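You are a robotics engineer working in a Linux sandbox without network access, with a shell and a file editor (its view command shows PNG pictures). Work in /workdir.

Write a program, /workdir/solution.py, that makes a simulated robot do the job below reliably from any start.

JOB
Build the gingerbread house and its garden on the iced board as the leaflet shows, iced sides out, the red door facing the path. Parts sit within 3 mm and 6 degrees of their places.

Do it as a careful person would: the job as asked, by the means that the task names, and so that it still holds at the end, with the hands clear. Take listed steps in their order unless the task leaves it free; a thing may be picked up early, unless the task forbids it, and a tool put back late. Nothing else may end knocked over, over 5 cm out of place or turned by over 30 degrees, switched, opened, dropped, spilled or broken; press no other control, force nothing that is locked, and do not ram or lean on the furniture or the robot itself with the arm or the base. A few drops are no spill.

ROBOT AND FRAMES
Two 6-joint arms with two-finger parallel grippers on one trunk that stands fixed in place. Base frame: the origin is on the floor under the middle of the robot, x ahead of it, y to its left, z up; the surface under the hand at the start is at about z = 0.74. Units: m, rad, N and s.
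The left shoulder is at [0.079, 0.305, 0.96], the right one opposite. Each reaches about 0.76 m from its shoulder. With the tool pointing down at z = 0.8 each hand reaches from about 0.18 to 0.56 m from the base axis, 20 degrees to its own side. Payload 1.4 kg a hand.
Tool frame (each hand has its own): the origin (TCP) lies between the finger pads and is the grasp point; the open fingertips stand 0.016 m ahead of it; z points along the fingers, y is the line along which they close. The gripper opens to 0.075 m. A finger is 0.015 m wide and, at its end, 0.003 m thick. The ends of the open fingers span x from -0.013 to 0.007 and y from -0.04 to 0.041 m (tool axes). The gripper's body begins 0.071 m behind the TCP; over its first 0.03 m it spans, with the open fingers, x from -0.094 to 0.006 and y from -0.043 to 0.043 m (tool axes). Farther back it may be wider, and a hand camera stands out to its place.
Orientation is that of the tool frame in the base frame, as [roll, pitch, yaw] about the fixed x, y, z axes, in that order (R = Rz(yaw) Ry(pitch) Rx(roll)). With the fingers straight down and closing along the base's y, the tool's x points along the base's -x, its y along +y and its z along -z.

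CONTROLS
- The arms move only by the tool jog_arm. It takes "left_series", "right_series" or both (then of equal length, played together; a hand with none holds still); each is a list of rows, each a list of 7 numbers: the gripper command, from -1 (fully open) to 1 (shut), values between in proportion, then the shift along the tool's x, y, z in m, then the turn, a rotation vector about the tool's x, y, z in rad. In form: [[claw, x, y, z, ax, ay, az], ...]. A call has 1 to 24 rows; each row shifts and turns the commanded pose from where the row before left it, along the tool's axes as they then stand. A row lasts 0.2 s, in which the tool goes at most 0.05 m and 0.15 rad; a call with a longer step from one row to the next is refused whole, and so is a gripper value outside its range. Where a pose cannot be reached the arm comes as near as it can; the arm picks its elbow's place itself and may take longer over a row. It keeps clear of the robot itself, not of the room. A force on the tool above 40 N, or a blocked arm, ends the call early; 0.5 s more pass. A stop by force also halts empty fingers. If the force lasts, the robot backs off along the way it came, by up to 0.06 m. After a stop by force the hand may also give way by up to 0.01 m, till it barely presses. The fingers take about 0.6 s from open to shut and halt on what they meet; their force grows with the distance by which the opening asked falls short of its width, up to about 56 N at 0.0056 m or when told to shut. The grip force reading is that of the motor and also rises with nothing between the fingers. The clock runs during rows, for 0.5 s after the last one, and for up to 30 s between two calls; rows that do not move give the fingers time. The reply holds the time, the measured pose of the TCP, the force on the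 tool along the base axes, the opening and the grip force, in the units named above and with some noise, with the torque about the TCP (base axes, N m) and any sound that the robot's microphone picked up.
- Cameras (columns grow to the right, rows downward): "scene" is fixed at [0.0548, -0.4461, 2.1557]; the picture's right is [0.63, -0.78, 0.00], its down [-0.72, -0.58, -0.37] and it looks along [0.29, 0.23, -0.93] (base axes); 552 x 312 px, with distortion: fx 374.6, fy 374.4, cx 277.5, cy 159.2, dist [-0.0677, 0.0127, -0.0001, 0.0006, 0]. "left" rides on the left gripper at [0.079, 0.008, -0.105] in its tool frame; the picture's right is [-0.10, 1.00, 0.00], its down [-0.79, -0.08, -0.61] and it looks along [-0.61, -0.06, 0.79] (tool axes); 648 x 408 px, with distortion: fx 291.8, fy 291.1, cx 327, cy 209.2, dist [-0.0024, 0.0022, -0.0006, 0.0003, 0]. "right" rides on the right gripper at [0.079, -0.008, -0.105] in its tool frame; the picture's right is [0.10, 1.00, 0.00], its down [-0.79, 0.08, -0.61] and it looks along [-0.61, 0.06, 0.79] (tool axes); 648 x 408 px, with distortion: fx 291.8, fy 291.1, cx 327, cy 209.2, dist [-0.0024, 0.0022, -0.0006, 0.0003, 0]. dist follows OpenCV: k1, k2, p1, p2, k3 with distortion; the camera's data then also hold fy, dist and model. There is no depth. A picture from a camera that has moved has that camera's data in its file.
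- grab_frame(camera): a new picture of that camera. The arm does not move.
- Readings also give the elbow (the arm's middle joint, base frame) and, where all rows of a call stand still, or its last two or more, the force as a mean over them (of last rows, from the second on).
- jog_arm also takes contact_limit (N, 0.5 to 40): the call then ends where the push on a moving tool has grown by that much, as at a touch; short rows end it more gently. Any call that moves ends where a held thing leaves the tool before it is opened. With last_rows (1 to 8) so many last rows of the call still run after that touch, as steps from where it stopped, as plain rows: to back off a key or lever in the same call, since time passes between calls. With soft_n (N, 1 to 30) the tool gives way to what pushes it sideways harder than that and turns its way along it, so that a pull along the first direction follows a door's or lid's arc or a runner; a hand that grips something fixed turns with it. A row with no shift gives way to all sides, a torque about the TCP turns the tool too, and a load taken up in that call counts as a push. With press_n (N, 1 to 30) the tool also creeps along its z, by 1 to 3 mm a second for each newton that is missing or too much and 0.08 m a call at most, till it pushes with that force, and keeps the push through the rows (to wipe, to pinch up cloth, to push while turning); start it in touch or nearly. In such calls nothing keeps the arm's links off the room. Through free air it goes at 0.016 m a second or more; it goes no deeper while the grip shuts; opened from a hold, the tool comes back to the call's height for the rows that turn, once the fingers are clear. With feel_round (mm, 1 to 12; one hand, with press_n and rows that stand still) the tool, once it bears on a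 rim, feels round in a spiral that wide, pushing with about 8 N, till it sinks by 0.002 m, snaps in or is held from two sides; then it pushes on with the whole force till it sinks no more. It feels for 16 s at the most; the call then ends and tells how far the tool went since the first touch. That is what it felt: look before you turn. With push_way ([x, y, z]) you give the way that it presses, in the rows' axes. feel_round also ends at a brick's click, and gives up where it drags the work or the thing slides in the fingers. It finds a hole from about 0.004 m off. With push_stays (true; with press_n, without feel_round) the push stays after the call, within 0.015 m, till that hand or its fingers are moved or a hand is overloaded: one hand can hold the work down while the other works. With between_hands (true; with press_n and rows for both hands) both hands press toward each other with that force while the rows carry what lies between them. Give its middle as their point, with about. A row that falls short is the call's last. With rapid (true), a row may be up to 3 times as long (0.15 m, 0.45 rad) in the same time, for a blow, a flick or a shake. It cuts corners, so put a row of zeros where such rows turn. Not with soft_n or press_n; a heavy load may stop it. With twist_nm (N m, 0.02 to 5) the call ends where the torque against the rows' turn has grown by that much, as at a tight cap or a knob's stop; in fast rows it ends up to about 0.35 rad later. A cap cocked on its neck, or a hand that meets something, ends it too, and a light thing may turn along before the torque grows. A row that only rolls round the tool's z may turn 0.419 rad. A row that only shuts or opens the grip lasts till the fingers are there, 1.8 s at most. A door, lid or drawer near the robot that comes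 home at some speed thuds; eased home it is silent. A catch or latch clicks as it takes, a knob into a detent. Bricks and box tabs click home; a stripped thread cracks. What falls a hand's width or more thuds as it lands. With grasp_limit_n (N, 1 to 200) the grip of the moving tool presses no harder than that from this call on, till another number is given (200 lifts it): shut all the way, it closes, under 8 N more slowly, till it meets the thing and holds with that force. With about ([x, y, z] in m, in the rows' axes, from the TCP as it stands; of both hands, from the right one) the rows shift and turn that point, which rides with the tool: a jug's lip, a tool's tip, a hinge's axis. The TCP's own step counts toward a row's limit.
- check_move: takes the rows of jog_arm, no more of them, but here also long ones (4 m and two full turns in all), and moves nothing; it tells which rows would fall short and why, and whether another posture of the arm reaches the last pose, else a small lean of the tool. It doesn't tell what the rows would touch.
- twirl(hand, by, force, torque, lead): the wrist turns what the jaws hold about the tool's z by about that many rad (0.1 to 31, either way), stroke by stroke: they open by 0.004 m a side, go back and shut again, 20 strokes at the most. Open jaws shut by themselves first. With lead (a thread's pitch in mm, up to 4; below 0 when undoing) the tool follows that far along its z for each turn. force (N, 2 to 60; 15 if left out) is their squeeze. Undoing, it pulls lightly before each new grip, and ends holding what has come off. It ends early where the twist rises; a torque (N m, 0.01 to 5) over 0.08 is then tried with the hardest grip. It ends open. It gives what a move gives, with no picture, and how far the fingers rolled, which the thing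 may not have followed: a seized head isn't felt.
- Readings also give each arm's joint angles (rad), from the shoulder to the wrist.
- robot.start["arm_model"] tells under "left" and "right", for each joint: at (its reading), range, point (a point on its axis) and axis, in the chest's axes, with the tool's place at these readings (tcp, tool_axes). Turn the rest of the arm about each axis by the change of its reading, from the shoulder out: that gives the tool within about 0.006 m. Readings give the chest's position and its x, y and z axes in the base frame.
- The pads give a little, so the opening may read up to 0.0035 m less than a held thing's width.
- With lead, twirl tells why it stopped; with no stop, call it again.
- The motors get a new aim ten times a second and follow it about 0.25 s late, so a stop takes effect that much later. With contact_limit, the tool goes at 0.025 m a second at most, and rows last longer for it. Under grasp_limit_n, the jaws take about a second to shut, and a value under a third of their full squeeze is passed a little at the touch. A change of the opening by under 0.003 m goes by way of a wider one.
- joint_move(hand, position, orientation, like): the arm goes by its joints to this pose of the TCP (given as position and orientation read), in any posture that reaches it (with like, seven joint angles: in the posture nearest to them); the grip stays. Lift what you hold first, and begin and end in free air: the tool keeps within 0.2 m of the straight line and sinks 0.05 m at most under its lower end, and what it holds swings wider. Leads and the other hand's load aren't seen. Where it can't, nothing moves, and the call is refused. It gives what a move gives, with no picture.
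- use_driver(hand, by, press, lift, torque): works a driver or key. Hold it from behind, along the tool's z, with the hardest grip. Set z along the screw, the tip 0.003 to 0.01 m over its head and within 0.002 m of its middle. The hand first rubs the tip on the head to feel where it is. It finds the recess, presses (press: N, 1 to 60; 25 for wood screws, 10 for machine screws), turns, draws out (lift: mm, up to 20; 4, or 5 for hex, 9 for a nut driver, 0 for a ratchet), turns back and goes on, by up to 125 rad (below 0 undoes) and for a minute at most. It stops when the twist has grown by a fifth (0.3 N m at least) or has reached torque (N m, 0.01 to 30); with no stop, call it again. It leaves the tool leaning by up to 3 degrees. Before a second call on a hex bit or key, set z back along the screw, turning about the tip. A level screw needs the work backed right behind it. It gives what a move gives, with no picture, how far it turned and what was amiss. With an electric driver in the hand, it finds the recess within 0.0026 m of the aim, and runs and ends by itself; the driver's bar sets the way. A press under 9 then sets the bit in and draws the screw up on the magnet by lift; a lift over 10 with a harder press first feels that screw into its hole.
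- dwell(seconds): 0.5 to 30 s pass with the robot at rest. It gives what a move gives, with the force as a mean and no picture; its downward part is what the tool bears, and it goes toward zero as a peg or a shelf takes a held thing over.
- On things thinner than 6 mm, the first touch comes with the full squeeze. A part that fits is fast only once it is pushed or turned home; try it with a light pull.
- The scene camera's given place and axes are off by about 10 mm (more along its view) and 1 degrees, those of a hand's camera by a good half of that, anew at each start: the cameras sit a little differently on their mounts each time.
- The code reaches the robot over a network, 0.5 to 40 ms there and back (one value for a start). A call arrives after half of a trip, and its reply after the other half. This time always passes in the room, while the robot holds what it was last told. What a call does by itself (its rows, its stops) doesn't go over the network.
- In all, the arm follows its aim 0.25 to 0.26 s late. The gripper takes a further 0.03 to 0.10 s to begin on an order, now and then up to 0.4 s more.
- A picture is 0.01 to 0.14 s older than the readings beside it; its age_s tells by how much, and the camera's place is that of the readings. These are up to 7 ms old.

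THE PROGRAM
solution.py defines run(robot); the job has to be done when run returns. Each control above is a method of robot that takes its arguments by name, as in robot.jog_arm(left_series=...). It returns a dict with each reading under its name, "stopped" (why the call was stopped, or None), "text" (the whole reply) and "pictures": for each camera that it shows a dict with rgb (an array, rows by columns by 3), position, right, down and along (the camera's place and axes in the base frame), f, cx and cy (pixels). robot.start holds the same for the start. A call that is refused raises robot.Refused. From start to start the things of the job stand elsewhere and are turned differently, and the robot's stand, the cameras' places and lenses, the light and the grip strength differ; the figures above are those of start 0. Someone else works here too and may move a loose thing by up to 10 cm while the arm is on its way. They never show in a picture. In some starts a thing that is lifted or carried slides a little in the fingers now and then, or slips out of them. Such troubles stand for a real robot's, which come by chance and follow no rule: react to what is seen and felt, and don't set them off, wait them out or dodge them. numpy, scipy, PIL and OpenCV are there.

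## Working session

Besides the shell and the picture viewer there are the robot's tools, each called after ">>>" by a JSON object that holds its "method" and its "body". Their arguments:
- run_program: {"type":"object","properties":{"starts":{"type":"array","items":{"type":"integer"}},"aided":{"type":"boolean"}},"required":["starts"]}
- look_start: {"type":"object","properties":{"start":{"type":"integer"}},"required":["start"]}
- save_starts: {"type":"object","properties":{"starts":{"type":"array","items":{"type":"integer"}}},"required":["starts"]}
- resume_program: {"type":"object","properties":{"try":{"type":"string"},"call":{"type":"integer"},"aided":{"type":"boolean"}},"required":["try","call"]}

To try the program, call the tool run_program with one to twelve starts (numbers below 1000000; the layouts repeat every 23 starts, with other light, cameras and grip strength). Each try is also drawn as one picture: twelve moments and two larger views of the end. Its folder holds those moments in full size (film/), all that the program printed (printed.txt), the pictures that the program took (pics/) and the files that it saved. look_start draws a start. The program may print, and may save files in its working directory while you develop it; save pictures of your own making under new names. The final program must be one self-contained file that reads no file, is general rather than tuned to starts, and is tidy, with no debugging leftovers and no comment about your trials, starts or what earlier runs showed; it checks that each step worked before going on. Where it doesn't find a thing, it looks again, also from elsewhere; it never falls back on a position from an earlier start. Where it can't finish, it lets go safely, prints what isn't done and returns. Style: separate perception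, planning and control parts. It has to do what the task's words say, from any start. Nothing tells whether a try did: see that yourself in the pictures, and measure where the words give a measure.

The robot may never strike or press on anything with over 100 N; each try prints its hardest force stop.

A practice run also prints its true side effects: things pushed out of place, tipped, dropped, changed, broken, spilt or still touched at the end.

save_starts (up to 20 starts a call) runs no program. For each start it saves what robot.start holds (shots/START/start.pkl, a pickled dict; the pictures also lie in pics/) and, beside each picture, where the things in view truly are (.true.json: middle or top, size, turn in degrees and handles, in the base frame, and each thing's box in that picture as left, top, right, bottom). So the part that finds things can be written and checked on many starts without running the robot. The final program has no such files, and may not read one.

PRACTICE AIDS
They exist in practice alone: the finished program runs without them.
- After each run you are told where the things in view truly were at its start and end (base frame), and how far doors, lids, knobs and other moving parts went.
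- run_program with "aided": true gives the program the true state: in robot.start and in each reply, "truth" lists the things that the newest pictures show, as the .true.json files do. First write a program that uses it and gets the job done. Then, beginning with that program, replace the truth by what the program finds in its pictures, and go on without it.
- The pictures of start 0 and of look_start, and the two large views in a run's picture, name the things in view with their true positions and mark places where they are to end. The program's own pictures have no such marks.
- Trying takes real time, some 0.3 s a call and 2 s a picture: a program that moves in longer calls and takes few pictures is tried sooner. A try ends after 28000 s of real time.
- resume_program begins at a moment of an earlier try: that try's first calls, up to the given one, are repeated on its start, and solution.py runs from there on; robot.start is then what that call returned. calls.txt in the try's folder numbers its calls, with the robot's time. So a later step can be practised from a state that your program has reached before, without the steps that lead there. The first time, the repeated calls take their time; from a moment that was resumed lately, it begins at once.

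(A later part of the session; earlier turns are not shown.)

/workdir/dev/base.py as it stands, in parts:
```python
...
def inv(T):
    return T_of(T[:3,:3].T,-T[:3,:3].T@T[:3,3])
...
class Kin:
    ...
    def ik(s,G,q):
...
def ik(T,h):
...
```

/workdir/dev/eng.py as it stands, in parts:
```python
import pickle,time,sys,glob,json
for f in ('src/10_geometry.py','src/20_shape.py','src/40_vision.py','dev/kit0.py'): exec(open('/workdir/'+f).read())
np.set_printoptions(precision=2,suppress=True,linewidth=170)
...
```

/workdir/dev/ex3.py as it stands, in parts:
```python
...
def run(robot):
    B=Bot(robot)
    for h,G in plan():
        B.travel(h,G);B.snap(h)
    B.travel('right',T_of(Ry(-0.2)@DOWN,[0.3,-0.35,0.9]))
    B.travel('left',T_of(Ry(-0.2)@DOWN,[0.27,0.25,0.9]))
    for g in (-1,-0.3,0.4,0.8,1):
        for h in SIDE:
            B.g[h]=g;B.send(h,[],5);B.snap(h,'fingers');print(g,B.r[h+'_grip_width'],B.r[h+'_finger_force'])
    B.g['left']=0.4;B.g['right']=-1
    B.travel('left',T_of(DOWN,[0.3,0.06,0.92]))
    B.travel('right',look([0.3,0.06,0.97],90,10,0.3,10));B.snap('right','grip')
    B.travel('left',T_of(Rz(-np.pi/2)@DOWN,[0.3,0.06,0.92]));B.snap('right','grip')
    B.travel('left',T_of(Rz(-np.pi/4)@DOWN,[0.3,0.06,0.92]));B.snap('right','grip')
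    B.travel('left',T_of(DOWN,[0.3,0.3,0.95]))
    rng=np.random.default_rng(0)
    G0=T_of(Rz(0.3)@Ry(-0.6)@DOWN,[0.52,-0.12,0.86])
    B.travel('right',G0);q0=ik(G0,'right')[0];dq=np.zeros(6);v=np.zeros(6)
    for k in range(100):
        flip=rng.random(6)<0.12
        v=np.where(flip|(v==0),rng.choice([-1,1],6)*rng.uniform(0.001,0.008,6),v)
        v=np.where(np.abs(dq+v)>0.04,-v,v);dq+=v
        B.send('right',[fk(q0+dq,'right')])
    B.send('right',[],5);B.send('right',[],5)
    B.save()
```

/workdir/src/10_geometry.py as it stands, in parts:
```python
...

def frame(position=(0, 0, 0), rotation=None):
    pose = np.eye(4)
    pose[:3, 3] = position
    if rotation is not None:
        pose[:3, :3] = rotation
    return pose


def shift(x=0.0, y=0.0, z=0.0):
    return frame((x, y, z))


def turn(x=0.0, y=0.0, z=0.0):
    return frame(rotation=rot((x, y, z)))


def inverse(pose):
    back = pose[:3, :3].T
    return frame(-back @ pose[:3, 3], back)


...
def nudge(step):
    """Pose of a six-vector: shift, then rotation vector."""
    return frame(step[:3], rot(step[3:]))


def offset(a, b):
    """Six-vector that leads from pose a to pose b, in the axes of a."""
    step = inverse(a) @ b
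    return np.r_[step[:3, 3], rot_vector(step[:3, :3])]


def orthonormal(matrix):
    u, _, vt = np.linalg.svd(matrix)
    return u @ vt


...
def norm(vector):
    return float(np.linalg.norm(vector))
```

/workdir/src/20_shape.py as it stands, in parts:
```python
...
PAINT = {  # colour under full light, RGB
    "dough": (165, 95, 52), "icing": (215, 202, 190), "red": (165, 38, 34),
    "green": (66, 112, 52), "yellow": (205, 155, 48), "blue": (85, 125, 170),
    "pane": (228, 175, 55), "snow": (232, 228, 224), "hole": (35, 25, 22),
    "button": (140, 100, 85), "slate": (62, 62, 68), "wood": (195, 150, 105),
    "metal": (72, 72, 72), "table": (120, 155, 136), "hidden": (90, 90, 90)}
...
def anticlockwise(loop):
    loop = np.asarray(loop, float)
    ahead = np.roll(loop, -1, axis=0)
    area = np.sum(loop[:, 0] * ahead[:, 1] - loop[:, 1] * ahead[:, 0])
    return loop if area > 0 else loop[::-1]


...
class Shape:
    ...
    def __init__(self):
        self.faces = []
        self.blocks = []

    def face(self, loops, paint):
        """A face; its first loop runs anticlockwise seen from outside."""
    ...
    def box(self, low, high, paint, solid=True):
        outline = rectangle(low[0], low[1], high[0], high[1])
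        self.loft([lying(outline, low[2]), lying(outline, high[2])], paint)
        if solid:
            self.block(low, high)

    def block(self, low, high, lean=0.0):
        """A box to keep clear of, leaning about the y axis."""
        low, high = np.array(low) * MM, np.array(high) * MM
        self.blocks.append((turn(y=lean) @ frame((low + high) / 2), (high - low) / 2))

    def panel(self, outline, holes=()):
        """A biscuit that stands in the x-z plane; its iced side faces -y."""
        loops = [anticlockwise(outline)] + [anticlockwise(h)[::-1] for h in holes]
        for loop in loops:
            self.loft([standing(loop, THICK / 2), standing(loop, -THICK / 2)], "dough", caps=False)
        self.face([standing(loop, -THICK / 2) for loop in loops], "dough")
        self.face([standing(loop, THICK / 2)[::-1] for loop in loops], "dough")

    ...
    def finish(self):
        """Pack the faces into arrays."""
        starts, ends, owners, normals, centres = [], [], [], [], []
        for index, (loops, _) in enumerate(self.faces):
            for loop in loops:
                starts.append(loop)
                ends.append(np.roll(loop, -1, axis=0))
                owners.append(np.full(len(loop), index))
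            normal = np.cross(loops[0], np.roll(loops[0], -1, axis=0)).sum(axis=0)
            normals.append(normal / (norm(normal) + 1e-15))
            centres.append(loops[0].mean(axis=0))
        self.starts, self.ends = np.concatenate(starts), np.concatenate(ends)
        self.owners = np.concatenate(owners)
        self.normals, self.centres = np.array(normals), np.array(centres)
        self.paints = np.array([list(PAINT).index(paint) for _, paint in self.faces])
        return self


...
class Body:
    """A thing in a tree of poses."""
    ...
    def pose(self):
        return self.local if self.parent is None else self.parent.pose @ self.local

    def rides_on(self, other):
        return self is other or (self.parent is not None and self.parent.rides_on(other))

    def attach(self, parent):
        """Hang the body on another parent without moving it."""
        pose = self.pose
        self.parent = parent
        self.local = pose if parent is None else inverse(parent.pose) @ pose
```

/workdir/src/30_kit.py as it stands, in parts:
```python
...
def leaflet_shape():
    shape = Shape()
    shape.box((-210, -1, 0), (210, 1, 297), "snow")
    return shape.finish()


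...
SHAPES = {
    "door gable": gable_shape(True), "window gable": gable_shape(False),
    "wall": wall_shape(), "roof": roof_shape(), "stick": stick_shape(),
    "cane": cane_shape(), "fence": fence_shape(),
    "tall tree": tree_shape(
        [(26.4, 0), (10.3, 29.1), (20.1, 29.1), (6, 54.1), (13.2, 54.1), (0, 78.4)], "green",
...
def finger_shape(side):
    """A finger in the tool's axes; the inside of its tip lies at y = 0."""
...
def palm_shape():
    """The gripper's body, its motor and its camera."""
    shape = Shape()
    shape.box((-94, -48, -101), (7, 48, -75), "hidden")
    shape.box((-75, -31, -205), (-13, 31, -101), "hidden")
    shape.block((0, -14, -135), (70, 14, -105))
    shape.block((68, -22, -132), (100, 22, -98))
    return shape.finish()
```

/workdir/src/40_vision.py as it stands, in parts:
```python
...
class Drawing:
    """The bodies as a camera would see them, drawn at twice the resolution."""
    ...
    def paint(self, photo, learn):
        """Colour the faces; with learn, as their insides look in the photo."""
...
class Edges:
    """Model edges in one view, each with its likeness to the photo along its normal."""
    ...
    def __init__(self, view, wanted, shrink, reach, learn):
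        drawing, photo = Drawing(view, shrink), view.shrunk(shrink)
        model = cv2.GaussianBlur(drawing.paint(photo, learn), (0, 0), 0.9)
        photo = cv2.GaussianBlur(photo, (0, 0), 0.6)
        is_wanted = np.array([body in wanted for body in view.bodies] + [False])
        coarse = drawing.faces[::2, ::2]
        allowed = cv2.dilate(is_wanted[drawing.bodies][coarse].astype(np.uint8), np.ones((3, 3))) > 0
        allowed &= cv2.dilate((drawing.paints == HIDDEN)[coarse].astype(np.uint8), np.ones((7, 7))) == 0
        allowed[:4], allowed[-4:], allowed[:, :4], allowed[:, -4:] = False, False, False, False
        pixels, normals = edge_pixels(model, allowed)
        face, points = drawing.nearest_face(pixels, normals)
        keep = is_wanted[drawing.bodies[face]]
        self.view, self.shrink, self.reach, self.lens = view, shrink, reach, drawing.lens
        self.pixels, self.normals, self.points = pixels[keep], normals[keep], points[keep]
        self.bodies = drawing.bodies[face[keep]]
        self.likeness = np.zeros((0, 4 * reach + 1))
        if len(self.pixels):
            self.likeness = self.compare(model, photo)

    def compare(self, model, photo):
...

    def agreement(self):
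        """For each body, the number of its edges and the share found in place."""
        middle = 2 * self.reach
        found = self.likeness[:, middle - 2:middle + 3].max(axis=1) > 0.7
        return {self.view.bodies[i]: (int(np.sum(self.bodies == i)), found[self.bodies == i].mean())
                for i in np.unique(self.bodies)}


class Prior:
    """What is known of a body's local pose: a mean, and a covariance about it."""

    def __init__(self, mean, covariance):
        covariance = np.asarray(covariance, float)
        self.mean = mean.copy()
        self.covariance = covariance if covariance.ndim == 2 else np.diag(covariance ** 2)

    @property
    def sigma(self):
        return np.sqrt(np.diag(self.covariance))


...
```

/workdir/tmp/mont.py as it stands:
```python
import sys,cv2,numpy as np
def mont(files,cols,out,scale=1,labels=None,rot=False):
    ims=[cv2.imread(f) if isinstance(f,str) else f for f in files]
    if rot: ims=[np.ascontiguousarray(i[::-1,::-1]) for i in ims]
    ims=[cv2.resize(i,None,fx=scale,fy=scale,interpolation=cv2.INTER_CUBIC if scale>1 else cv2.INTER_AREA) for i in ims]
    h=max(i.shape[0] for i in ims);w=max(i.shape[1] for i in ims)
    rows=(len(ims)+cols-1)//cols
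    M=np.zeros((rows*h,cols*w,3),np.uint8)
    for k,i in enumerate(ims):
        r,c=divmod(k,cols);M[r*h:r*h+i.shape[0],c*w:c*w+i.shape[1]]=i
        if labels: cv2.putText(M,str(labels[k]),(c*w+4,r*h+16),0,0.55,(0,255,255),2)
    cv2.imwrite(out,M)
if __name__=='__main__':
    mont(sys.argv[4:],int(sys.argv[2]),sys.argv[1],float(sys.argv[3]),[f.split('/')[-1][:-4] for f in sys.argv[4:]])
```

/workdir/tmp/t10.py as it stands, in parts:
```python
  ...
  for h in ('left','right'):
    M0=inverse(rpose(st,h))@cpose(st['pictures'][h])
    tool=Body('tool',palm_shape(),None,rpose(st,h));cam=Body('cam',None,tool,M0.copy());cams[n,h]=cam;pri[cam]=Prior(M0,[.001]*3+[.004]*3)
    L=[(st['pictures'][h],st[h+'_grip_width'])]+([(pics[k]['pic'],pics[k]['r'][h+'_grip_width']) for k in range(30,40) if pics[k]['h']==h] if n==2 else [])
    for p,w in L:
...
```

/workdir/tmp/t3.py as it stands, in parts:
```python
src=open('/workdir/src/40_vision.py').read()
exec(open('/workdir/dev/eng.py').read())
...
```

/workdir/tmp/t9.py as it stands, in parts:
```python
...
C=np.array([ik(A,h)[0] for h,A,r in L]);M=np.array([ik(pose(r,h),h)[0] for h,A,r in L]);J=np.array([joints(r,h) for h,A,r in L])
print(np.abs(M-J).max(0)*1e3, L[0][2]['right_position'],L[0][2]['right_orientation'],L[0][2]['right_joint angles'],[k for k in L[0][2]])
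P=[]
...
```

```bash
cd /workdir; cat dev/plot.py; cat > tmp/k2.py <<'E'
import sys,pickle;sys.path.insert(0,'dev');from base import *
log,pics=pickle.load(open('runs/006_start2/log.pkl','rb'))
L=log[-103:]
C=np.array([ik(A,'right')[0] for h,A,r in L]);Q=np.array([ik(pose(r,'right'),'right')[0] for h,A,r in L])
I=np.full((900,1400,3),255,np.uint8)
for j in range(6):
    c=(C[:,j]-C[0,j])*1e3;q=(Q[:,j]-C[0,j])*1e3;x0=(j%2)*700;y0=(j//2)*300+150
    for a,col in ((c,(255,0,0)),(q,(0,0,255))):
        P=[(int(x0+10+k*6.6),int(y0-v*3)) for k,v in enumerate(a)]
        cv2.polylines(I,[np.array(P)],False,col,1,cv2.LINE_AA)
        for p in P: cv2.circle(I,p,2,col,-1)
    for v in range(-40,41,10): cv2.line(I,(x0,y0-v*3),(x0+690,y0-v*3),(220,220,220))
cv2.imwrite('tmp/a.png',I)
prev={}
for h,A,r in log[:45]:
    c=ik(A,h)[0];q=ik(pose(r,h),h)[0]
    if h in prev: print(h[0],np.round((c-prev[h])*1e3).astype(int),np.round((c-q)*1e3,1))
    prev[h]=c
E
python3 tmp/k2.py
```

```text
import numpy as np,cv2
COL=[(200,80,0),(0,120,255),(0,150,0),(0,0,200),(150,0,150),(0,0,0)]
def panel(series,w=700,h=170,title='',lines=True):
    I=np.full((h,w,3),255,np.uint8)
    S=[(np.arange(len(s)),np.asarray(s)) if not isinstance(s,tuple) else (np.asarray(s[0]),np.asarray(s[1])) for s in series]
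    x0=min(s[0].min() for s in S);x1=max(s[0].max() for s in S);y0=min(s[1].min() for s in S);y1=max(s[1].max() for s in S)
    f=lambda x,y:(int(55+(x-x0)/(x1-x0+1e-12)*(w-65)),int(h-14-(y-y0)/(y1-y0+1e-12)*(h-24)))
    for y in np.linspace(y0,y1,5):
        cv2.line(I,f(x0,y),f(x1,y),(225,225,225));cv2.putText(I,'%.3g'%y,(0,f(x0,y)[1]+4),0,0.38,(0,0,0))
    for x in np.linspace(x0,x1,5): cv2.putText(I,'%.3g'%x,(f(x,y0)[0]-15,h-2),0,0.38,(0,0,0))
    for k,(X,Y) in enumerate(S):
        P=[f(x,y) for x,y in zip(X,Y)]
        if lines: cv2.polylines(I,[np.array(P)],False,COL[k%6],1,cv2.LINE_AA)
        for p in P: cv2.circle(I,p,2,COL[k%6],-1)
    cv2.putText(I,title,(60,12),0,0.45,(0,0,0))
    return I
def grid(P,cols,out):
    while len(P)%cols: P.append(P[0]*0+255)
    cv2.imwrite(out,np.vstack([np.hstack(P[i:i+cols]) for i in range(0,len(P),cols)]))
r [ -29  213 -321  186  -40 -377] [ -4.9  14.9 -12.   12.1  -9.8  -6.4]
r [   2   -1    2   -1   -2 -434] [-2.9  7.5  2.6  1.8 -6.9 -7.7]
r [  18   43  -80   59   26 -592] [ 4.8  7.5  1.   2.9  4.9 -8.6]
r [  15 -148  276 -196   53 1933] [  4.8 -19.    7.8  -8.1   5.6   8.4]
r [ 101  -27  229 -334   36 -431] [  4.3 -16.2   4.   -8.1   4.8  -6.4]
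r [   -7  -123   230  -223  -271 -1020] [  1.5 -20.1   9.6 -10.7  -9.3 -10.2]
r [-193  -53   81   69  233  823] [ -4.2 -17.5   1.7  11.6   8.3  12.8]
r [  -20   -90   158  -126  -292 -1031] [ -3.6 -20.8  13.3 -14.5  -9.7  -3.3]
r [  71  402 -719  380  302 1082] [  6.2  17.8 -15.7  16.1   9.    9.2]
r [  -14  -132   252  -194  -287 -1025] [ -2.  -22.    8.   -8.2  -8.6 -10.6]
r [ -37  246 -461  223  -10  -36] [ -3.5  13.1  -2.1   2.3 -11.8  -7.5]
r [-208 -912 1082 -205  256  804] [ -6.2 -16.1   7.5  -4.6   6.2   8.4]
r [-388 -153  645 -930 -110 -217] [ -8.5 -14.6   8.  -10.1  -9.2 -12. ]
r [  31  416 -774  879   51    7] [ 6.7 12.7 -8.1 10.2  9.5 -0.5]
r [  48  -94  148 -117  209  665] [  6.6 -15.7   5.5  -6.6   9.2  11.4]
r [ -63 -150  426 -737 -250 -661] [ -4.4 -13.6  10.9 -14.3  -7.   -7.6]
r [  23  426 -859  955   43    3] [  4.9  15.1 -14.8  15.7   7.3  -1.3]
r [  43 -101  174 -135  208  660] [  5.7 -19.   12.4  -8.9   9.2  10.8]
r [-340 -259  591 -762 -433 -871] [ -8.6 -18.2  18.3 -20.2 -17.1 -12.4]
r [  94  419 -863  943  182   13] [  5.6  14.4 -10.5   9.    7.4   0.8]
r [  29 -127  224 -200  188  648] [  2.  -21.7  14.6 -16.    4.2   8.3]
r [-185 -445  828 -766 -410 -709] [-12.5 -18.2  14.9 -15.7 -15.7  -9.5]
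r [ 123  391 -760  858  215   29] [ 5.4 10.  -7.5  7.  11.1  9.6]
r [  31 -118  192 -183  185  650] [  4.8 -16.9  12.8 -15.5   7.4   8.7]
r [ 101  443 -789  637 -127 -525] [  4.4   9.9  -3.1   5.   -9.2 -11.6]
r [ -15 -134  262 -214   71  714] [ -5.  -24.3  17.2 -14.9   5.   11.6]
r [ 48 -10  17  61 144 833] [  4.4 -20.4  10.3   6.9   8.2   9.1]
r [  -36    13   -24   -36  -305 -2209] [-5.  -7.6  4.8 -6.1 -8.7 -8.2]
r [ -50   15  -23   96 -121 -753] [-3.6  7.  -3.5 13.5 -6.7 -8.2]
r [ 158 -781  899 -316  176 1384] [  8.5 -11.1  10.9 -10.1  10.5   9.1]
l [0 0 0 0 0 0] [  3.9  -8.2  12.  -19.9  10.7   6.6]
r [0 0 0 0 0 0] [  7.7 -11.6  10.2 -10.8  10.2   9.6]
l [0 0 0 0 0 0] [  1.1  -6.    6.1 -14.3   5.7   4. ]
r [0 0 0 0 0 0] [  7.8 -11.4   9.5 -10.4  10.2   9.7]
l [0 0 0 0 0 0] [ -0.   -1.5   2.1 -11.    4.   -0.1]
r [0 0 0 0 0 0] [  8.5 -11.7   9.4 -10.1  10.3  10.4]
l [0 0 0 0 0 0] [  1.3  -0.7   1.4 -10.7   6.2   1.2]
r [0 0 0 0 0 0] [  8.2 -11.6   9.3 -10.   10.3  10.1]
l [0 0 0 0 0 0] [  1.7  -0.6   1.4 -10.7   6.3   1.7]
r [0 0 0 0 0 0] [  8.2 -11.6   9.3 -10.   10.3  10.1]
l [ 478  590 -722  327  -44  483] [ 1.7  9.1 -3.7  5.  -9.3  3.3]
r [ 561 -105 -231  101 -793 -821] [11.5 -9.6 -6.2 -5.3 -7.2  2.6]
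l [  168     0     0     0     0 -1403] [ 5.4  9.8 -1.8  5.8 -2.4 -8.9]
```

View /workdir/tmp/a.png

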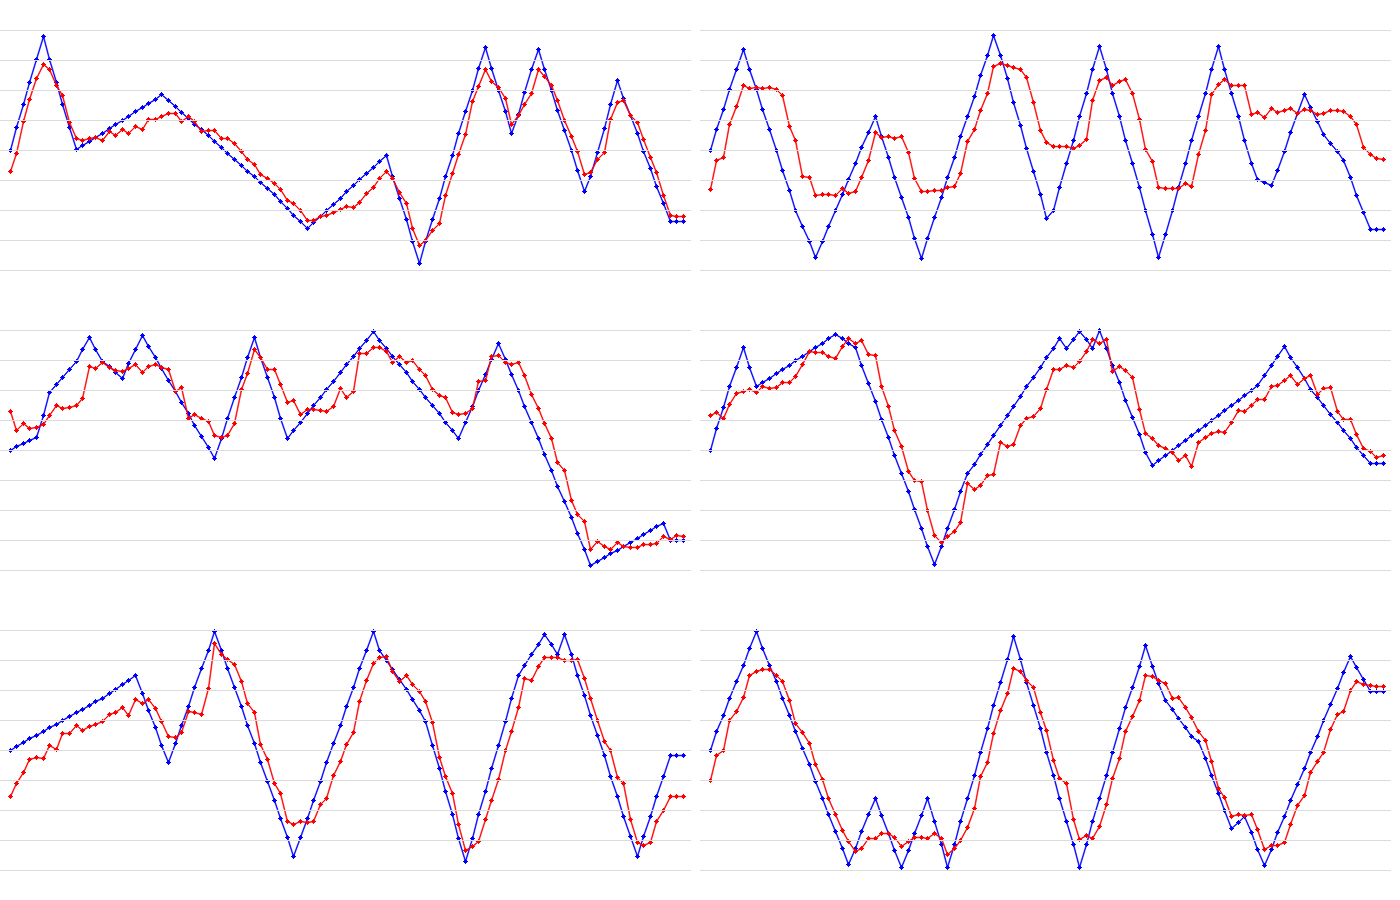

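```bash
cd /workdir; python3 - <<'E'
s=open('src/20_shape.py').read()
s=s.replace('''    def attach(self, parent):''','''    def move(self, step):
        self.local = self.local @ nudge(step)

    def attach(self, parent):''')
s=s.replace('''        self.paints = np.array([list(PAINT)''','''        self.boxes = Boxes(*map(np.array, zip(*self.blocks)))
        self.paints = np.array([list(PAINT)''')
s=s.replace('''        loops = [anticlockwise(outline)] + [anticlockwise(h)[::-1] for h in holes]
''','''        self.loops = loops = [anticlockwise(outline)] + [anticlockwise(h)[::-1] for h in holes]
''')
s=s.replace('''        self.blocks = []
''','''        self.blocks = []
        self.loops = []
''')
open('src/20_shape.py','w').write(s)

s=open('src/10_geometry.py').read()
s=s.replace('''def inverse(pose):
    back = pose[:3, :3].T
    return frame(-back @ pose[:3, 3], back)
''','''def shifts(vectors):
    """A stack of poses that only shift."""
    poses = np.tile(np.eye(4), np.shape(vectors)[:-1] + (1, 1))
    poses[..., :3, 3] = vectors
    return poses


def turns(axis, angles):
    """A stack of poses that only turn, about axis 0, 1 or 2."""
    poses = np.tile(np.eye(4), np.shape(angles) + (1, 1))
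    i, j = (axis + 1) % 3, (axis + 2) % 3
    poses[..., i, i] = poses[..., j, j] = np.cos(angles)
    poses[..., j, i] = np.sin(angles)
    poses[..., i, j] = -poses[..., j, i]
    return poses


def inverse(pose):
    return np.linalg.inv(pose)
''')
s+='''

class Boxes:
    """Oriented boxes; leading axes of the poses stand for alternatives."""

    def __init__(self, poses, halves):
        self.poses, self.halves = poses, halves

    def at(self, poses):
        return Boxes(np.asarray(poses)[..., None, :, :] @ self.poses, self.halves)

    @staticmethod
    def join(parts):
        return Boxes(np.concatenate([part.poses for part in parts], axis=-3),
                     np.concatenate([part.halves for part in parts]))

    def gap(self, fixed, horizon=0.04):
        """For each alternative, a lower bound on its distance from the fixed boxes."""
        poses = self.poses.reshape(-1, len(self.halves), 4, 4)
        into = inverse(fixed.poses)
        gaps = np.full(len(poses), horizon)
        for first in range(0, len(poses), 200):
            part = poses[first:first + 200]
            centres = (part[..., 3] @ into[:, :3].reshape(-1, 4).T).reshape(part.shape[:2] + (-1, 3))
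            outside = np.maximum(np.abs(centres) - fixed.halves, 0)
            reach = (np.linalg.norm(self.halves, axis=1) + horizon)[:, None]
            case, own, other = np.nonzero(np.einsum("...i,...i", outside, outside) < reach ** 2)
            np.minimum.at(gaps, first + case, separation(
                centres[case, own, other], into[other, :3, :3] @ part[case, own, :3, :3],
                self.halves[own], fixed.halves[other], horizon))
        return gaps.reshape(self.poses.shape[:-3])


def separation(centres, axes, halves, fixed_halves, horizon):
    """Widest gap along any separating axis, between boxes and boxes at the origin."""
    sizes = np.abs(axes)
    gaps = np.maximum(
        np.abs(centres) - fixed_halves - np.einsum("nij,nj->ni", sizes, halves),
        np.abs(np.einsum("nij,ni->nj", axes, centres)) - halves
        - np.einsum("nij,ni->nj", sizes, fixed_halves)).max(axis=1, initial=-1)
    near = gaps < horizon
    axes = axes[near]
    ways = np.cross(np.eye(3)[None, :, None], axes.transpose(0, 2, 1)[:, None]).reshape(-1, 9, 3)
    ways /= np.maximum(np.linalg.norm(ways, axis=2, keepdims=True), 1e-9)
    skew = (np.abs(ways @ centres[near, :, None]) - np.abs(ways) @ fixed_halves[near, :, None]
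            - np.abs(ways @ axes) @ halves[near, :, None])
    skew[np.abs(ways).sum(axis=2) < 0.5] = -1
    gaps[near] = np.maximum(gaps[near], skew[..., 0].max(axis=1, initial=-1))
    return gaps
'''
open('src/10_geometry.py','w').write(s)

s=open('src/30_kit.py').read()
s=s.replace('''    shape.block((0, -14, -135), (70, 14, -105))
    shape.block((68, -22, -132), (100, 22, -98))
''','''    shape.box((-13, -14, -135), (68, 14, -105), "hidden")
    shape.box((68, -22, -132), (100, 22, -98), "hidden")
''')
s=s.replace('''    shape.box((-210, -1, 0), (210, 1, 297), "snow")
''','''    shape.box((-210, -1, 0), (210, 1, 297), "snow", solid=False)
    shape.block((-215, -5, 0), (215, 40, 302))
''')
open('src/30_kit.py','w').write(s)

s=open('src/40_vision.py').read()
i=s.index('class Prior:')
s=s[:i]+'''class Belief:
    """The joint uncertainty of all that is estimated; each thing holds its own mean."""

    def __init__(self):
        self.slots = {}
        self.covariance = np.zeros((0, 0))

    def rows(self, things):
        return np.concatenate([self.slots[thing] for thing in things])

    def about(self, things):
        rows = self.rows(things)
        return self.covariance[np.ix_(rows, rows)]

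    def doubt(self, thing, sigma):
        """Forget what was learnt of a thing and give it this uncertainty."""
        if thing not in self.slots:
            self.slots[thing] = len(self.covariance) + np.arange(len(sigma))
            self.covariance = np.pad(self.covariance, (0, len(sigma)))
        self.covariance[self.slots[thing]] = self.covariance[:, self.slots[thing]] = 0
        self.loosen(thing, sigma)

    def loosen(self, thing, sigma):
        rows = self.slots[thing]
        self.covariance[rows, rows] += np.square(sigma)

    def predict(self, thing, sources, gain, noise):
        """The thing's error becomes gain times its sources' errors, plus noise."""
        rows, origin = self.slots[thing], self.rows(sources)
        self.covariance[rows] = gain @ self.covariance[origin]
        self.covariance[:, rows] = self.covariance[:, origin] @ gain.T
        self.covariance[np.ix_(rows, rows)] += noise

    def update(self, things, step, covariance):
        """Some things were measured; all that is tied to them follows."""
        before = self.about(things)
        gain = np.linalg.solve(before, self.covariance[self.rows(things)]).T
        after = self.covariance - gain @ (before - covariance) @ gain.T
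        self.covariance = (after + after.T) / 2
        for thing, rows in self.slots.items():
            thing.move(gain[rows] @ step)


def best_guess(merit, jacobian, centre, covariance, reach):
    """Among draws from the prior, the nudge that puts most edges on their like."""
    rng = np.random.default_rng(0)
    root = np.linalg.cholesky(covariance)
    root = root @ np.linalg.svd(jacobian @ root, full_matrices=False)[2][:7].T
    soft = cv2.GaussianBlur(cv2.dilate(merit.astype(np.float32), np.ones((1, 3))), (9, 1), 1.6)
    soft = np.pad(soft - 0.7 * soft.mean(axis=1, keepdims=True), ((0, 0), (1, 1)))
    rows = np.arange(len(merit))[:, None]
    best = np.zeros(root.shape[1])
    for scale in (1.0, 1.0, 1.0, 0.5, 0.3, 0.15):
        draws = best + scale * rng.standard_normal((300, len(best)))
        draws[0] = best
        moves = (jacobian @ centre)[:, None] + (jacobian @ root) @ draws.T
        index = np.clip(np.rint(2 * (moves + reach)).astype(int) + 1, 0, soft.shape[1] - 1)
        best = draws[np.argmax(soft[rows, index].sum(axis=0) - 0.5 * np.sum(draws ** 2, axis=1))]
    return centre + root @ best


def solve_step(edge_sets, free, centre, covariance, search):
    """One nudge of all free bodies; returns it with its covariance."""
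    information = np.linalg.inv(covariance)
    jacobian = np.vstack([edges.jacobian(free) for edges in edge_sets])
    likeness = np.vstack([edges.likeness for edges in edge_sets])
    worth = np.concatenate([edges.worth() for edges in edge_sets])
    if len(likeness) < 5:
        return centre, covariance
    reach = edge_sets[0].reach
    merit = np.clip(likeness, 0, 1) ** 3
    step = best_guess(merit, jacobian, centre, covariance, reach) if search else 0 * centre
    before, here, after = likeness[:, :-2], likeness[:, 1:-1], likeness[:, 2:]
    peak = np.where((here > before) & (here >= after) & (here > 0.5), merit[:, 1:-1], 0)
    place = (np.arange(1, likeness.shape[1] - 1) - 2 * reach
             + 0.5 * (after - before) / np.maximum(2 * here - before - after, 1e-6)) / 2
    rows = np.arange(len(likeness))
    for width in (3.0, 2.2, 1.6, 1.2, 1.0, 0.8, 0.8):
        miss = place - (jacobian @ step)[:, None]
        weights = peak / (1 + (miss / width) ** 2) ** 2
        choice = weights.argmax(axis=1)
        weight = weights[rows, choice] * worth
        hessian = information + (jacobian * weight[:, None]).T @ jacobian
        step = np.linalg.solve(hessian, information @ centre
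                               + jacobian.T @ (weight * np.where(weight > 0, place[rows, choice], 0)))
    return step, np.linalg.inv(hessian)


def uncertain(belief, views, wanted):
    """The estimated bodies on which the wanted ones' places in the views depend."""
    ends = list(wanted) + [view.camera for view in views]
    return [thing for thing in belief.slots if any(end.rides_on(thing) for end in ends)]


# Stages of a fit: shrink factor, reach in pixels, search, learn the colours.
ROUGH = ((4, 12, True, False), (2, 6, False, False), (1, 4, False, True), (1, 3, False, True))
NORMAL = ((2, 8, True, False), (1, 4, False, True), (1, 3, False, True))
FINE = ((1, 6, True, True), (1, 3, False, True))


class Fit:
    """The poses at which the wanted bodies match all the views; accept() adopts them."""

    def __init__(self, belief, views, wanted, stages=NORMAL):
        self.belief, self.views = belief, views
        self.free = uncertain(belief, views, wanted)
        means = [body.local for body in self.free]
        for shrink, reach, search, learn in stages:
            self.edges = [Edges(view, wanted, shrink, reach, learn) for view in views]
            centre = np.concatenate([offset(b.local, mean) for b, mean in zip(self.free, means)])
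            step, self.covariance = solve_step(
                self.edges, self.free, centre, belief.about(self.free), search)
            for body, part in zip(self.free, step.reshape(-1, 6)):
                body.move(part)
        self.step = np.concatenate([offset(mean, b.local) for b, mean in zip(self.free, means)])
        for body, mean in zip(self.free, means):
            body.local = mean

    def accept(self):
        self.belief.update(self.free, self.step, self.covariance)

    def agreement(self, bodies):
        """Number of the bodies' edges in sight, and the share of them that was found."""
        found = np.concatenate([edges.found()[edges.of(bodies)] for edges in self.edges])
        return len(found), found.sum() / max(len(found), 1)
'''
a=s.index('    def agreement(self):');b=s.index('class Belief:')
s=s[:a]+'''    def of(self, bodies):
        return np.array([body in bodies for body in self.view.bodies])[self.bodies]

    def worth(self):
        """Each edge's weight; the many edges of one body share their errors."""
        return 2.0 / (1 + np.bincount(self.bodies)[self.bodies] / 40)

    def found(self):
        middle = 2 * self.reach
        return self.likeness[:, middle - 2:middle + 3].max(axis=1) > 0.7


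'''+s[b:]
s=s.replace('''        if len(self.pixels):
            self.likeness = self.compare(model, photo)''','''        if len(self.pixels) and reach:
            self.likeness = self.compare(model, photo)''')
open('src/40_vision.py','w').write(s)
E
cat > src/50_arm.py <<'E'


# ============================================================================
# The arms: kinematics, and where they truly are for what they read
# ============================================================================

SIDES = {"left": 1, "right": -1}
JOINT_LOW = np.array([-2.58, -1.535, 0.035, -1.535, 0.035, -2.059])
JOINT_HIGH = np.array([3.019, 2.059, 3.054, 1.535, 3.106, 2.059])
UPPER_ARM, FOREARM, FOREARM_BEND = 0.264, np.hypot(0.245, 0.06), np.arctan2(0.06, 0.245)
FULL_OPENING = 0.075
PALM, FINGERS = palm_shape(), [finger_shape(1), finger_shape(-1)]
LINKS = [Boxes(shift(*centre)[None], np.array([halves])) for centre, halves in (
    ((0, 0, 0.132), (0.035, 0.04, 0.167)), ((0.12, 0, 0.05), (0.155, 0.035, 0.045)),
    ((0.037, 0, 0), (0.068, 0.035, 0.04)))]


def link_frames(joints, side):
    """Frames of upper arm, forearm, wrist and tool, from the arm's foot."""
    q = np.moveaxis(np.asarray(joints, float), -1, 0)
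    upper = turns(2, -side * q[0]) @ shift(x=0.02) @ turns(1, q[1])
    fore = upper @ shift(z=UPPER_ARM) @ turns(1, q[2] - np.pi / 2)
    wrist = fore @ shift(0.245, 0, 0.06) @ turns(1, q[3])
    tool = (wrist @ shift(x=0.074) @ turns(2, side * (q[4] - np.pi / 2)) @ turns(0, -side * q[5])
            @ (shift(0.1663, 0, -0.044) @ turn(y=np.pi / 2)))
    return upper, fore, wrist, tool


def joint_angles(tools, side):
    """Inverse of link_frames; beyond reach the elbow comes out straight."""
    x, z = tools[..., :3, 0], tools[..., :3, 2]
    wrist = tools[..., :3, 3] - 0.1663 * z - 0.044 * x
    swing = np.arctan2(wrist[..., 1], wrist[..., 0])
    cos, sin = np.cos(swing), np.sin(swing)
    x, z = ((cos * v[..., 0] + sin * v[..., 1], cos * v[..., 1] - sin * v[..., 0], v[..., 2])
            for v in (x, z))
    pitch, yaw = np.arctan2(-z[2], z[0]), np.arcsin(np.clip(z[1], -1, 1))
    cos, sin = np.cos(pitch), np.sin(pitch)
    out = np.hypot(wrist[..., 0], wrist[..., 1]) - 0.02 - 0.074 * cos
    up = wrist[..., 2] + 0.074 * sin
    bend = np.arccos(np.clip((out ** 2 + up ** 2 - UPPER_ARM ** 2 - FOREARM ** 2)
                             / (2 * UPPER_ARM * FOREARM), -1, 1))
    shoulder = np.arctan2(out, up) - np.arctan2(FOREARM * np.sin(bend),
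                                                UPPER_ARM + FOREARM * np.cos(bend))
    elbow = bend + FOREARM_BEND
    roll = np.arctan2(x[1] * np.cos(yaw) - (cos * x[0] - sin * x[2]) * np.sin(yaw),
                      -sin * x[0] - cos * x[2])
    return np.stack([-side * swing, shoulder, elbow, pitch - shoulder - elbow + np.pi / 2,
                     np.pi / 2 + side * yaw, -side * roll], axis=-1)


def margin(joints):
    """How far the joints are from their limits and from singular postures, in rad."""
    limits = np.minimum(joints - JOINT_LOW, JOINT_HIGH - joints).min(axis=-1)
    straight = 0.7 * (joints[..., 2] - FOREARM_BEND - 0.25)
    return np.minimum(np.minimum(limits, straight), 1.3 - np.abs(joints[..., 4] - np.pi / 2))


def finger_frames(opening):
    return [shifts(np.multiply.outer(0.5113 * opening, (0, side, 0))) for side in (1, -1)]


def hand_boxes(tools, opening):
    fingers = zip(FINGERS, finger_frames(opening))
    return Boxes.join([PALM.boxes.at(tools)] + [f.boxes.at(tools @ at_) for f, at_ in fingers])


def read_tool(reading, name):
    rotation = Rotation.from_euler("xyz", reading[name + "_orientation"]).as_matrix()
    return frame(reading[name + "_position"], rotation)


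def read_camera(picture):
    axes = np.array([picture["right"], picture["down"], picture["along"]], float).T
    return frame(picture["position"], orthonormal(axes))


class Flaws:
    """An arm's errors: the place of its foot, its joints' zeros and their backlash."""

    SIGMA = np.r_[[0.006] * 3, [0.02] * 3, 0.01, 0.025, 0.03, 0.04, 0.04, 0.04, [0.002] * 6]

    def __init__(self):
        self.values = np.r_[np.zeros(12), 0.002, np.zeros(5)]

    def move(self, step):
        self.values = self.values + step


class Arm:
    """One arm's readings, and the estimate of its true tool and camera."""

    BACKLASH = 0.003

    def __init__(self, name, start, belief):
        self.name, self.side, self.belief = name, SIDES[name], belief
        self.foot = shift(0.06, 0.3 * self.side, 0.96)
        read = read_tool(start, name)
        self.mount = inverse(read) @ read_camera(start["pictures"][name])
        self.joints = self.read_joints(read)
        self.slack_side = np.zeros(6)
        self.flaws = Flaws()
        self.tool = Body(name + " hand", PALM, local=read)
        self.camera = Body(name + " camera", parent=self.tool, local=self.mount)
        self.fingers = [Body(name + " finger", shape, self.tool) for shape in FINGERS]
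        self.held = None
        belief.doubt(self.flaws, Flaws.SIGMA)
        belief.doubt(self.camera, (0.003, 0.003, 0.005, 0.007, 0.007, 0.007))
        belief.doubt(self.tool, np.zeros(6))
        self.follow(read, memory=0.0)
        self.take_reading(start)

    def read_joints(self, read):
        return joint_angles(inverse(self.foot) @ read, self.side)

    def read_pose(self, joints):
        return self.foot @ link_frames(joints, self.side)[-1]

    def frames(self, joints, flaws=None):
        """True frames of the links at these joint readings."""
        flaws = self.flaws.values if flaws is None else flaws
        foot = self.foot @ nudge(flaws[:6])
        true = joints + flaws[6:12] - flaws[12:] * self.slack_side
        return [foot @ link for link in link_frames(true, self.side)]

    def solve(self, tools):
        """Joint readings at which the tool is truly at these poses."""
        flaws = self.flaws.values
        true = joint_angles(inverse(self.foot @ nudge(flaws[:6])) @ tools, self.side)
        beyond = true[..., 2:3] <= FOREARM_BEND
        return np.where(beyond, true, true - flaws[6:12] + flaws[12:] * self.slack_side)

    def sensitivity(self):
        """The modelled tool pose, and how it changes with each flaw."""
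        pose = self.frames(self.joints)[-1]
        others = [self.frames(self.joints, self.flaws.values + 1e-5 * e)[-1] for e in np.eye(18)]
        return pose, np.array([offset(pose, other) for other in others]).T / 1e-5

    def follow(self, read, memory=None):
        """Carry the estimate of the true tool over to a new reading."""
        joints = self.read_joints(read)
        change = joints - self.joints
        if memory is None:
            if np.abs(change).max() < 1e-5:
                return
            memory = np.exp(-np.abs(change).max() / 0.3)
        old_pose, old = self.sensitivity()
        self.joints = joints
        self.slack_side = np.clip(self.slack_side + change / self.BACKLASH, -1, 1)
        pose, new = self.sensitivity()
        self.tool.local = pose @ nudge(memory * offset(old_pose, self.tool.local))
        by_joint = new[:, 6:12] * np.minimum(0.5 * np.abs(change), 0.0012)
        noise = by_joint @ by_joint.T + np.diag(
            (1 - memory ** 2) * np.repeat((0.001, 0.003), 3) ** 2 + np.repeat((1e-4, 4e-4), 3) ** 2)
        self.belief.predict(self.tool, [self.flaws, self.tool],
                            np.c_[new - memory * old, memory * np.eye(6)], noise)

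    def take_reading(self, reading):
        self.follow(read_tool(reading, self.name))
        self.opening = reading[self.name + "_grip_width"]
        self.squeeze = reading[self.name + "_finger_force"]
        for finger, local in zip(self.fingers, finger_frames(self.opening)):
            finger.local = local

    def take_picture(self, picture):
        self.follow(read_camera(picture) @ inverse(self.mount))

    def boxes(self, joints=None, opening=None, load=True):
        """The room that the arm and its load take at these joint readings."""
        *links, tools = self.frames(self.joints if joints is None else joints)
        parts = [link.at(pose) for link, pose in zip(LINKS, links)]
        parts.append(hand_boxes(tools, self.opening if opening is None else opening))
        if load and self.held:
            parts.append(self.held.shape.boxes.at(tools @ self.held.local))
        return Boxes.join(parts)
E
cat > dev/lib.py <<'E'
import glob as _g,pickle,json,time,sys
for _f in sorted(_g.glob('/workdir/src/*.py')): exec(compile(open(_f).read(),_f,'exec'))
np.set_printoptions(precision=3,suppress=True,linewidth=170)
sys.path.insert(0,'/workdir/tmp')
from mont import mont
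def overlay(e,s=2):
    v=e.view;I=cv2.resize(np.clip(v.photo,0,255).astype(np.uint8)[:,:,::-1],None,fx=s,fy=s,interpolation=cv2.INTER_CUBIC)
    for p,o in zip(e.pixels,e.found() if len(e.pixels) else []):
        q=(p+.5)*s*e.shrink-.5
        cv2.circle(I,(int(q[0]*8),int(q[1]*8)),int(3*s),(0,255,0) if o else (255,0,255),-1,cv2.LINE_AA,3)
    return np.ascontiguousarray(I[::-1,::-1]) if v.size[0]>600 else I
def synth(v,learn=True):
    I=np.clip(Drawing(v,1).paint(v.photo,learn),0,255).astype(np.uint8)[:,:,::-1]
    return np.ascontiguousarray(I[::-1,::-1] if v.size[0]>600 else I)
def start_of(n): return pickle.load(open(f'/workdir/shots/{n}/start.pkl','rb'))
def truth_of(n):
    T={}
    for f in _g.glob(f'/workdir/shots/{n}/pics/*.true.json'):
        for t in json.load(open(f))['things']:
            for k,m in (('iced house board','board'),('wall panel rack','panel rack'),('garden piece rack','garden rack')):
                if t['name']==k: T[m]=(t['centre'][0],t['centre'][1],t['yaw'])
    return T
E
cat > tmp/k3.py <<'E'
exec(open('/workdir/dev/lib.py').read())
rng=np.random.default_rng(0)
q=rng.uniform(JOINT_LOW,JOINT_HIGH,(5000,6));q=q[(margin(q)>0)&(np.abs(q[:,1]+q[:,2]+q[:,3]-1.57)<3)]
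for s in (1,-1):
    T=link_frames(q,s)[-1];e=np.abs(joint_angles(T,s)-q).max(1);print((e<1e-6).mean())
st=start_of(2);B=Belief();a=Arm('left',st,B);print(a.joints,st['left_joint angles'],np.sqrt(np.diag(B.about([a.tool]))))
print({k:v for k,v in st['pictures']['left'].items() if k!='rgb'},st['left_position'],st['left_orientation'])
t=time.time();g=a.boxes(q[:2000]).gap(Boxes.join([s.boxes.at(shift(.4,.3,.8)) for s in SHAPES.values()]));print(time.time()-t,(g<0.04).mean())
for n in range(23): print(n,truth_of(n))
mont([f'shots/{n}/pics/000_scene.png' for n in (1,3,7,9,12,14,17,19,21)],3,'tmp/a.png')
E
python3 tmp/k3.py
```

```text
0.8228264117119809
0.8228264117119809
[-0.322  0.12   1.78   1.251  1.588 -0.318] [-0.321, 0.119, 0.0, 1.78, 1.25, 1.588, -0.318] [0.014 0.011 0.012 0.046 0.058 0.046]
{'position': array([0.223, 0.404, 1.067]), 'right': array([0.093, 0.996, 0.011]), 'down': array([ 0.795, -0.081,  0.601]), 'along': array([ 0.6  , -0.047, -0.799]), 'f': 291.8, 'cx': 327.0, 'cy': 209.2, 'fy': 291.1, 'dist': array([-0.002,  0.002, -0.001,  0.   ,  0.   ]), 'model': 'radial', 'age_s': 0.035} [0.3002, 0.3977, 0.9602] [3.128, -0.014, -3.138]
0.05961489677429199 0.047
0 {'garden rack': (0.382, -0.449, -104.0), 'board': (0.505, -0.15, -90.0), 'panel rack': (0.541, 0.194, -103.0)}
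1 {'garden rack': (0.53, -0.384, -86.0), 'panel rack': (0.572, 0.31, -76.0)}
2 {'panel rack': (0.475, 0.254, -79.0), 'garden rack': (0.478, -0.435, -98.0)}
3 {'panel rack': (0.459, 0.334, -108.0), 'garden rack': (0.569, -0.307, -73.0)}
4 {'garden rack': (0.37, -0.462, -69.0), 'board': (0.505, -0.15, -90.0), 'panel rack': (0.548, 0.165, -96.0)}
5 {'board': (0.505, 0.0, -90.0), 'panel rack': (0.522, 0.363, -62.0), 'garden rack': (0.55, -0.321, -101.0)}
6 {'board': (0.505, 0.0, -90.0), 'garden rack': (0.501, -0.321, -116.0), 'panel rack': (0.566, 0.333, -70.0)}
7 {'garden rack': (0.45, -0.252, -66.0), 'panel rack': (0.553, 0.371, -116.0)}
8 {'panel rack': (0.45, 0.351, -85.0), 'garden rack': (0.424, -0.332, -86.0), 'board': (0.505, 0.0, -90.0)}
9 {'garden rack': (0.483, -0.31, -76.0), 'panel rack': (0.598, 0.347, -80.0)}
10 {'garden rack': (0.386, -0.346, -94.0), 'board': (0.505, -0.05, -90.0), 'panel rack': (0.585, 0.278, -102.0)}
11 {'garden rack': (0.494, -0.275, -81.0), 'panel rack': (0.498, 0.399, -89.0)}
12 {'panel rack': (0.375, 0.277, -74.0), 'garden rack': (0.561, -0.37, -95.0)}
13 {'panel rack': (0.456, 0.301, -65.0), 'garden rack': (0.452, -0.368, -94.0)}
14 {'panel rack': (0.399, 0.272, -97.0), 'garden rack': (0.376, -0.329, -94.0)}
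15 {'panel rack': (0.388, 0.287, -82.0), 'board': (0.505, -0.05, -90.0), 'garden rack': (0.468, -0.38, -93.0)}
16 {'panel rack': (0.487, 0.182, -113.0), 'garden rack': (0.501, -0.481, -87.0)}
17 {'panel rack': (0.524, 0.226, -74.0), 'garden rack': (0.545, -0.39, -104.0)}
18 {'panel rack': (0.52, 0.27, -68.0), 'garden rack': (0.52, -0.35, -113.0)}
19 {'panel rack': (0.405, 0.27, -105.0), 'garden rack': (0.522, -0.383, -94.0), 'board': (0.555, -0.05, -90.0)}
20 {'garden rack': (0.424, -0.384, -82.0), 'board': (0.505, -0.1, -90.0), 'panel rack': (0.561, 0.231, -100.0)}
21 {'panel rack': (0.368, 0.279, -109.0), 'garden rack': (0.502, -0.352, -121.0), 'board': (0.505, -0.05, -90.0)}
22 {'panel rack': (0.416, 0.252, -78.0), 'garden rack': (0.534, -0.405, -114.0)}
```

View /workdir/tmp/a.png

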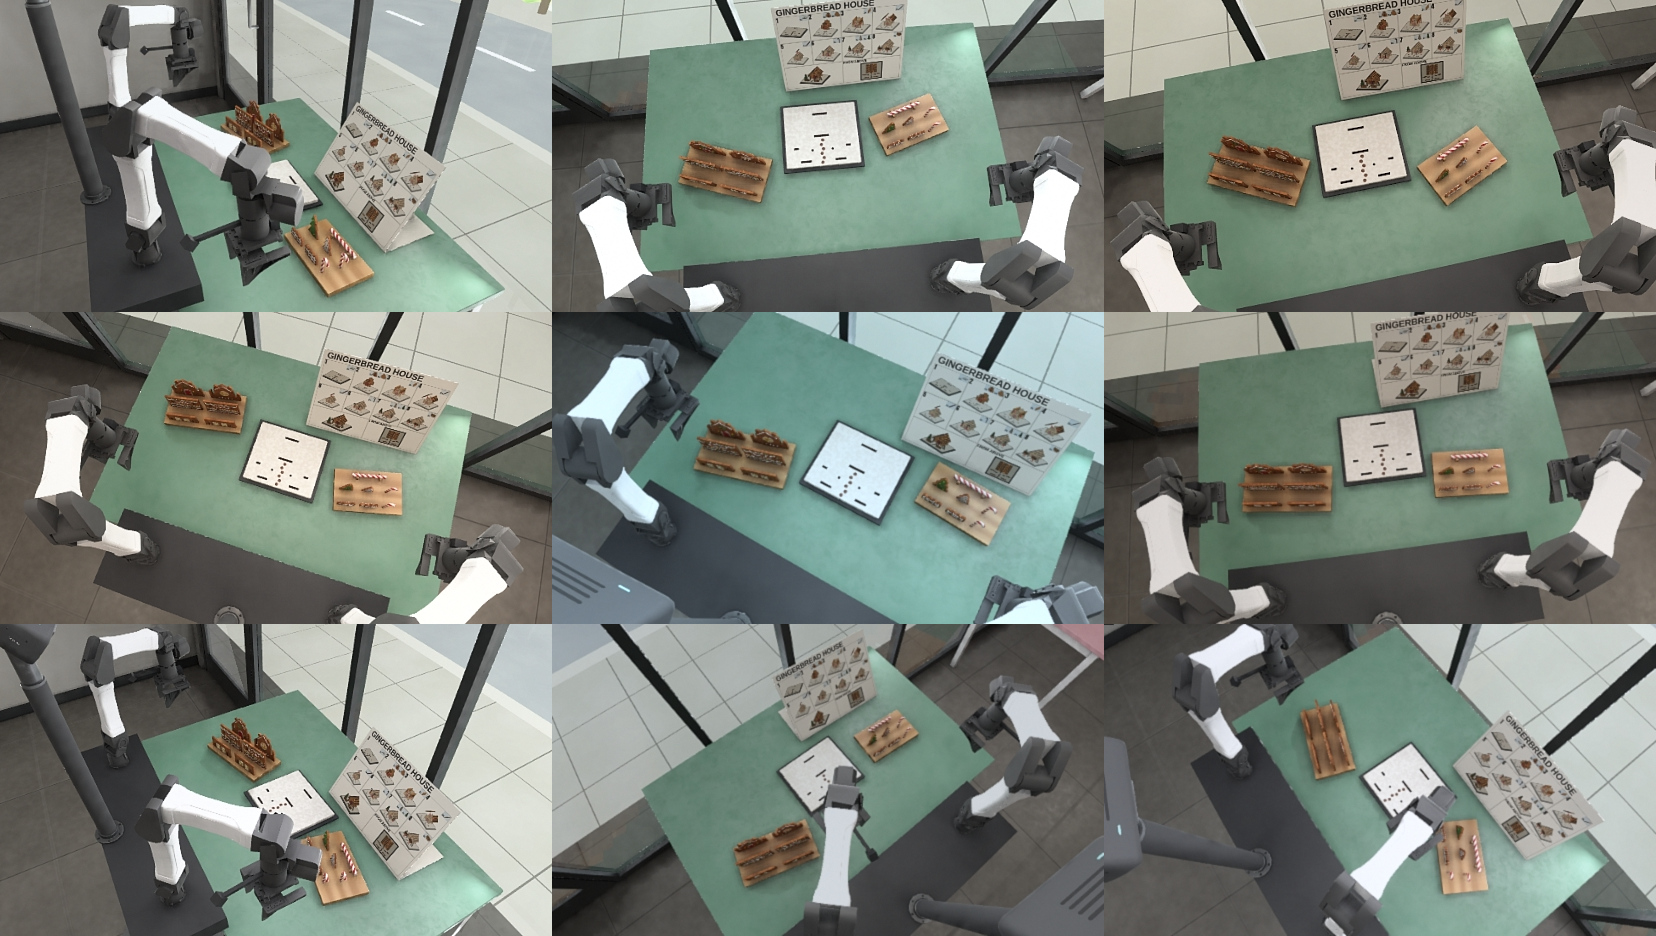

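```bash
cd /workdir; ls runs/002_start1/pics runs/004_start2/pics runs/005_start2/pics | grep png | tr '\n' ' '; ls pics | head -30; python3 tmp/mont.py tmp/a.png 6 0.4 runs/002_start1/pics/*t.png runs/004_start2/pics/*t.png
```

```text
000_left.png 000_right.png 000_scene.png 000_left.png 000_right.png 000_scene.png 003_right.png 005_right.png 008_right.png 010_right.png 012_right.png 014_right.png 017_right.png 019_right.png 021_right.png 023_right.png 025_right.png 028_right.png 030_right.png 032_right.png 034_right.png 036_right.png 000_left.png 000_right.png 000_scene.png 004_left.png 009_left.png 014_left.png 018_left.png 023_left.png 028_left.png 032_left.png 037_left.png 041_left.png 046_left.png 051_left.png 055_left.png 060_left.png 064_left.png 069_left.png 071_left.png 074_left.png 079_left.png 084_left.png 089_left.png 091_left.png 096_right.png 100_right.png 105_right.png 110_right.png 115_right.png 119_right.png 124_right.png 129_right.png 133_right.png 138_right.png 143_right.png 147_right.png 152_right.png 156_right.png 161_right.png 165_right.png 170_right.png 174_right.png 178_right.png 183_right.png 187_right.png 192_right.png 196_right.png 200_right.png 205_right.png 209_right.png 214_right.png 
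```

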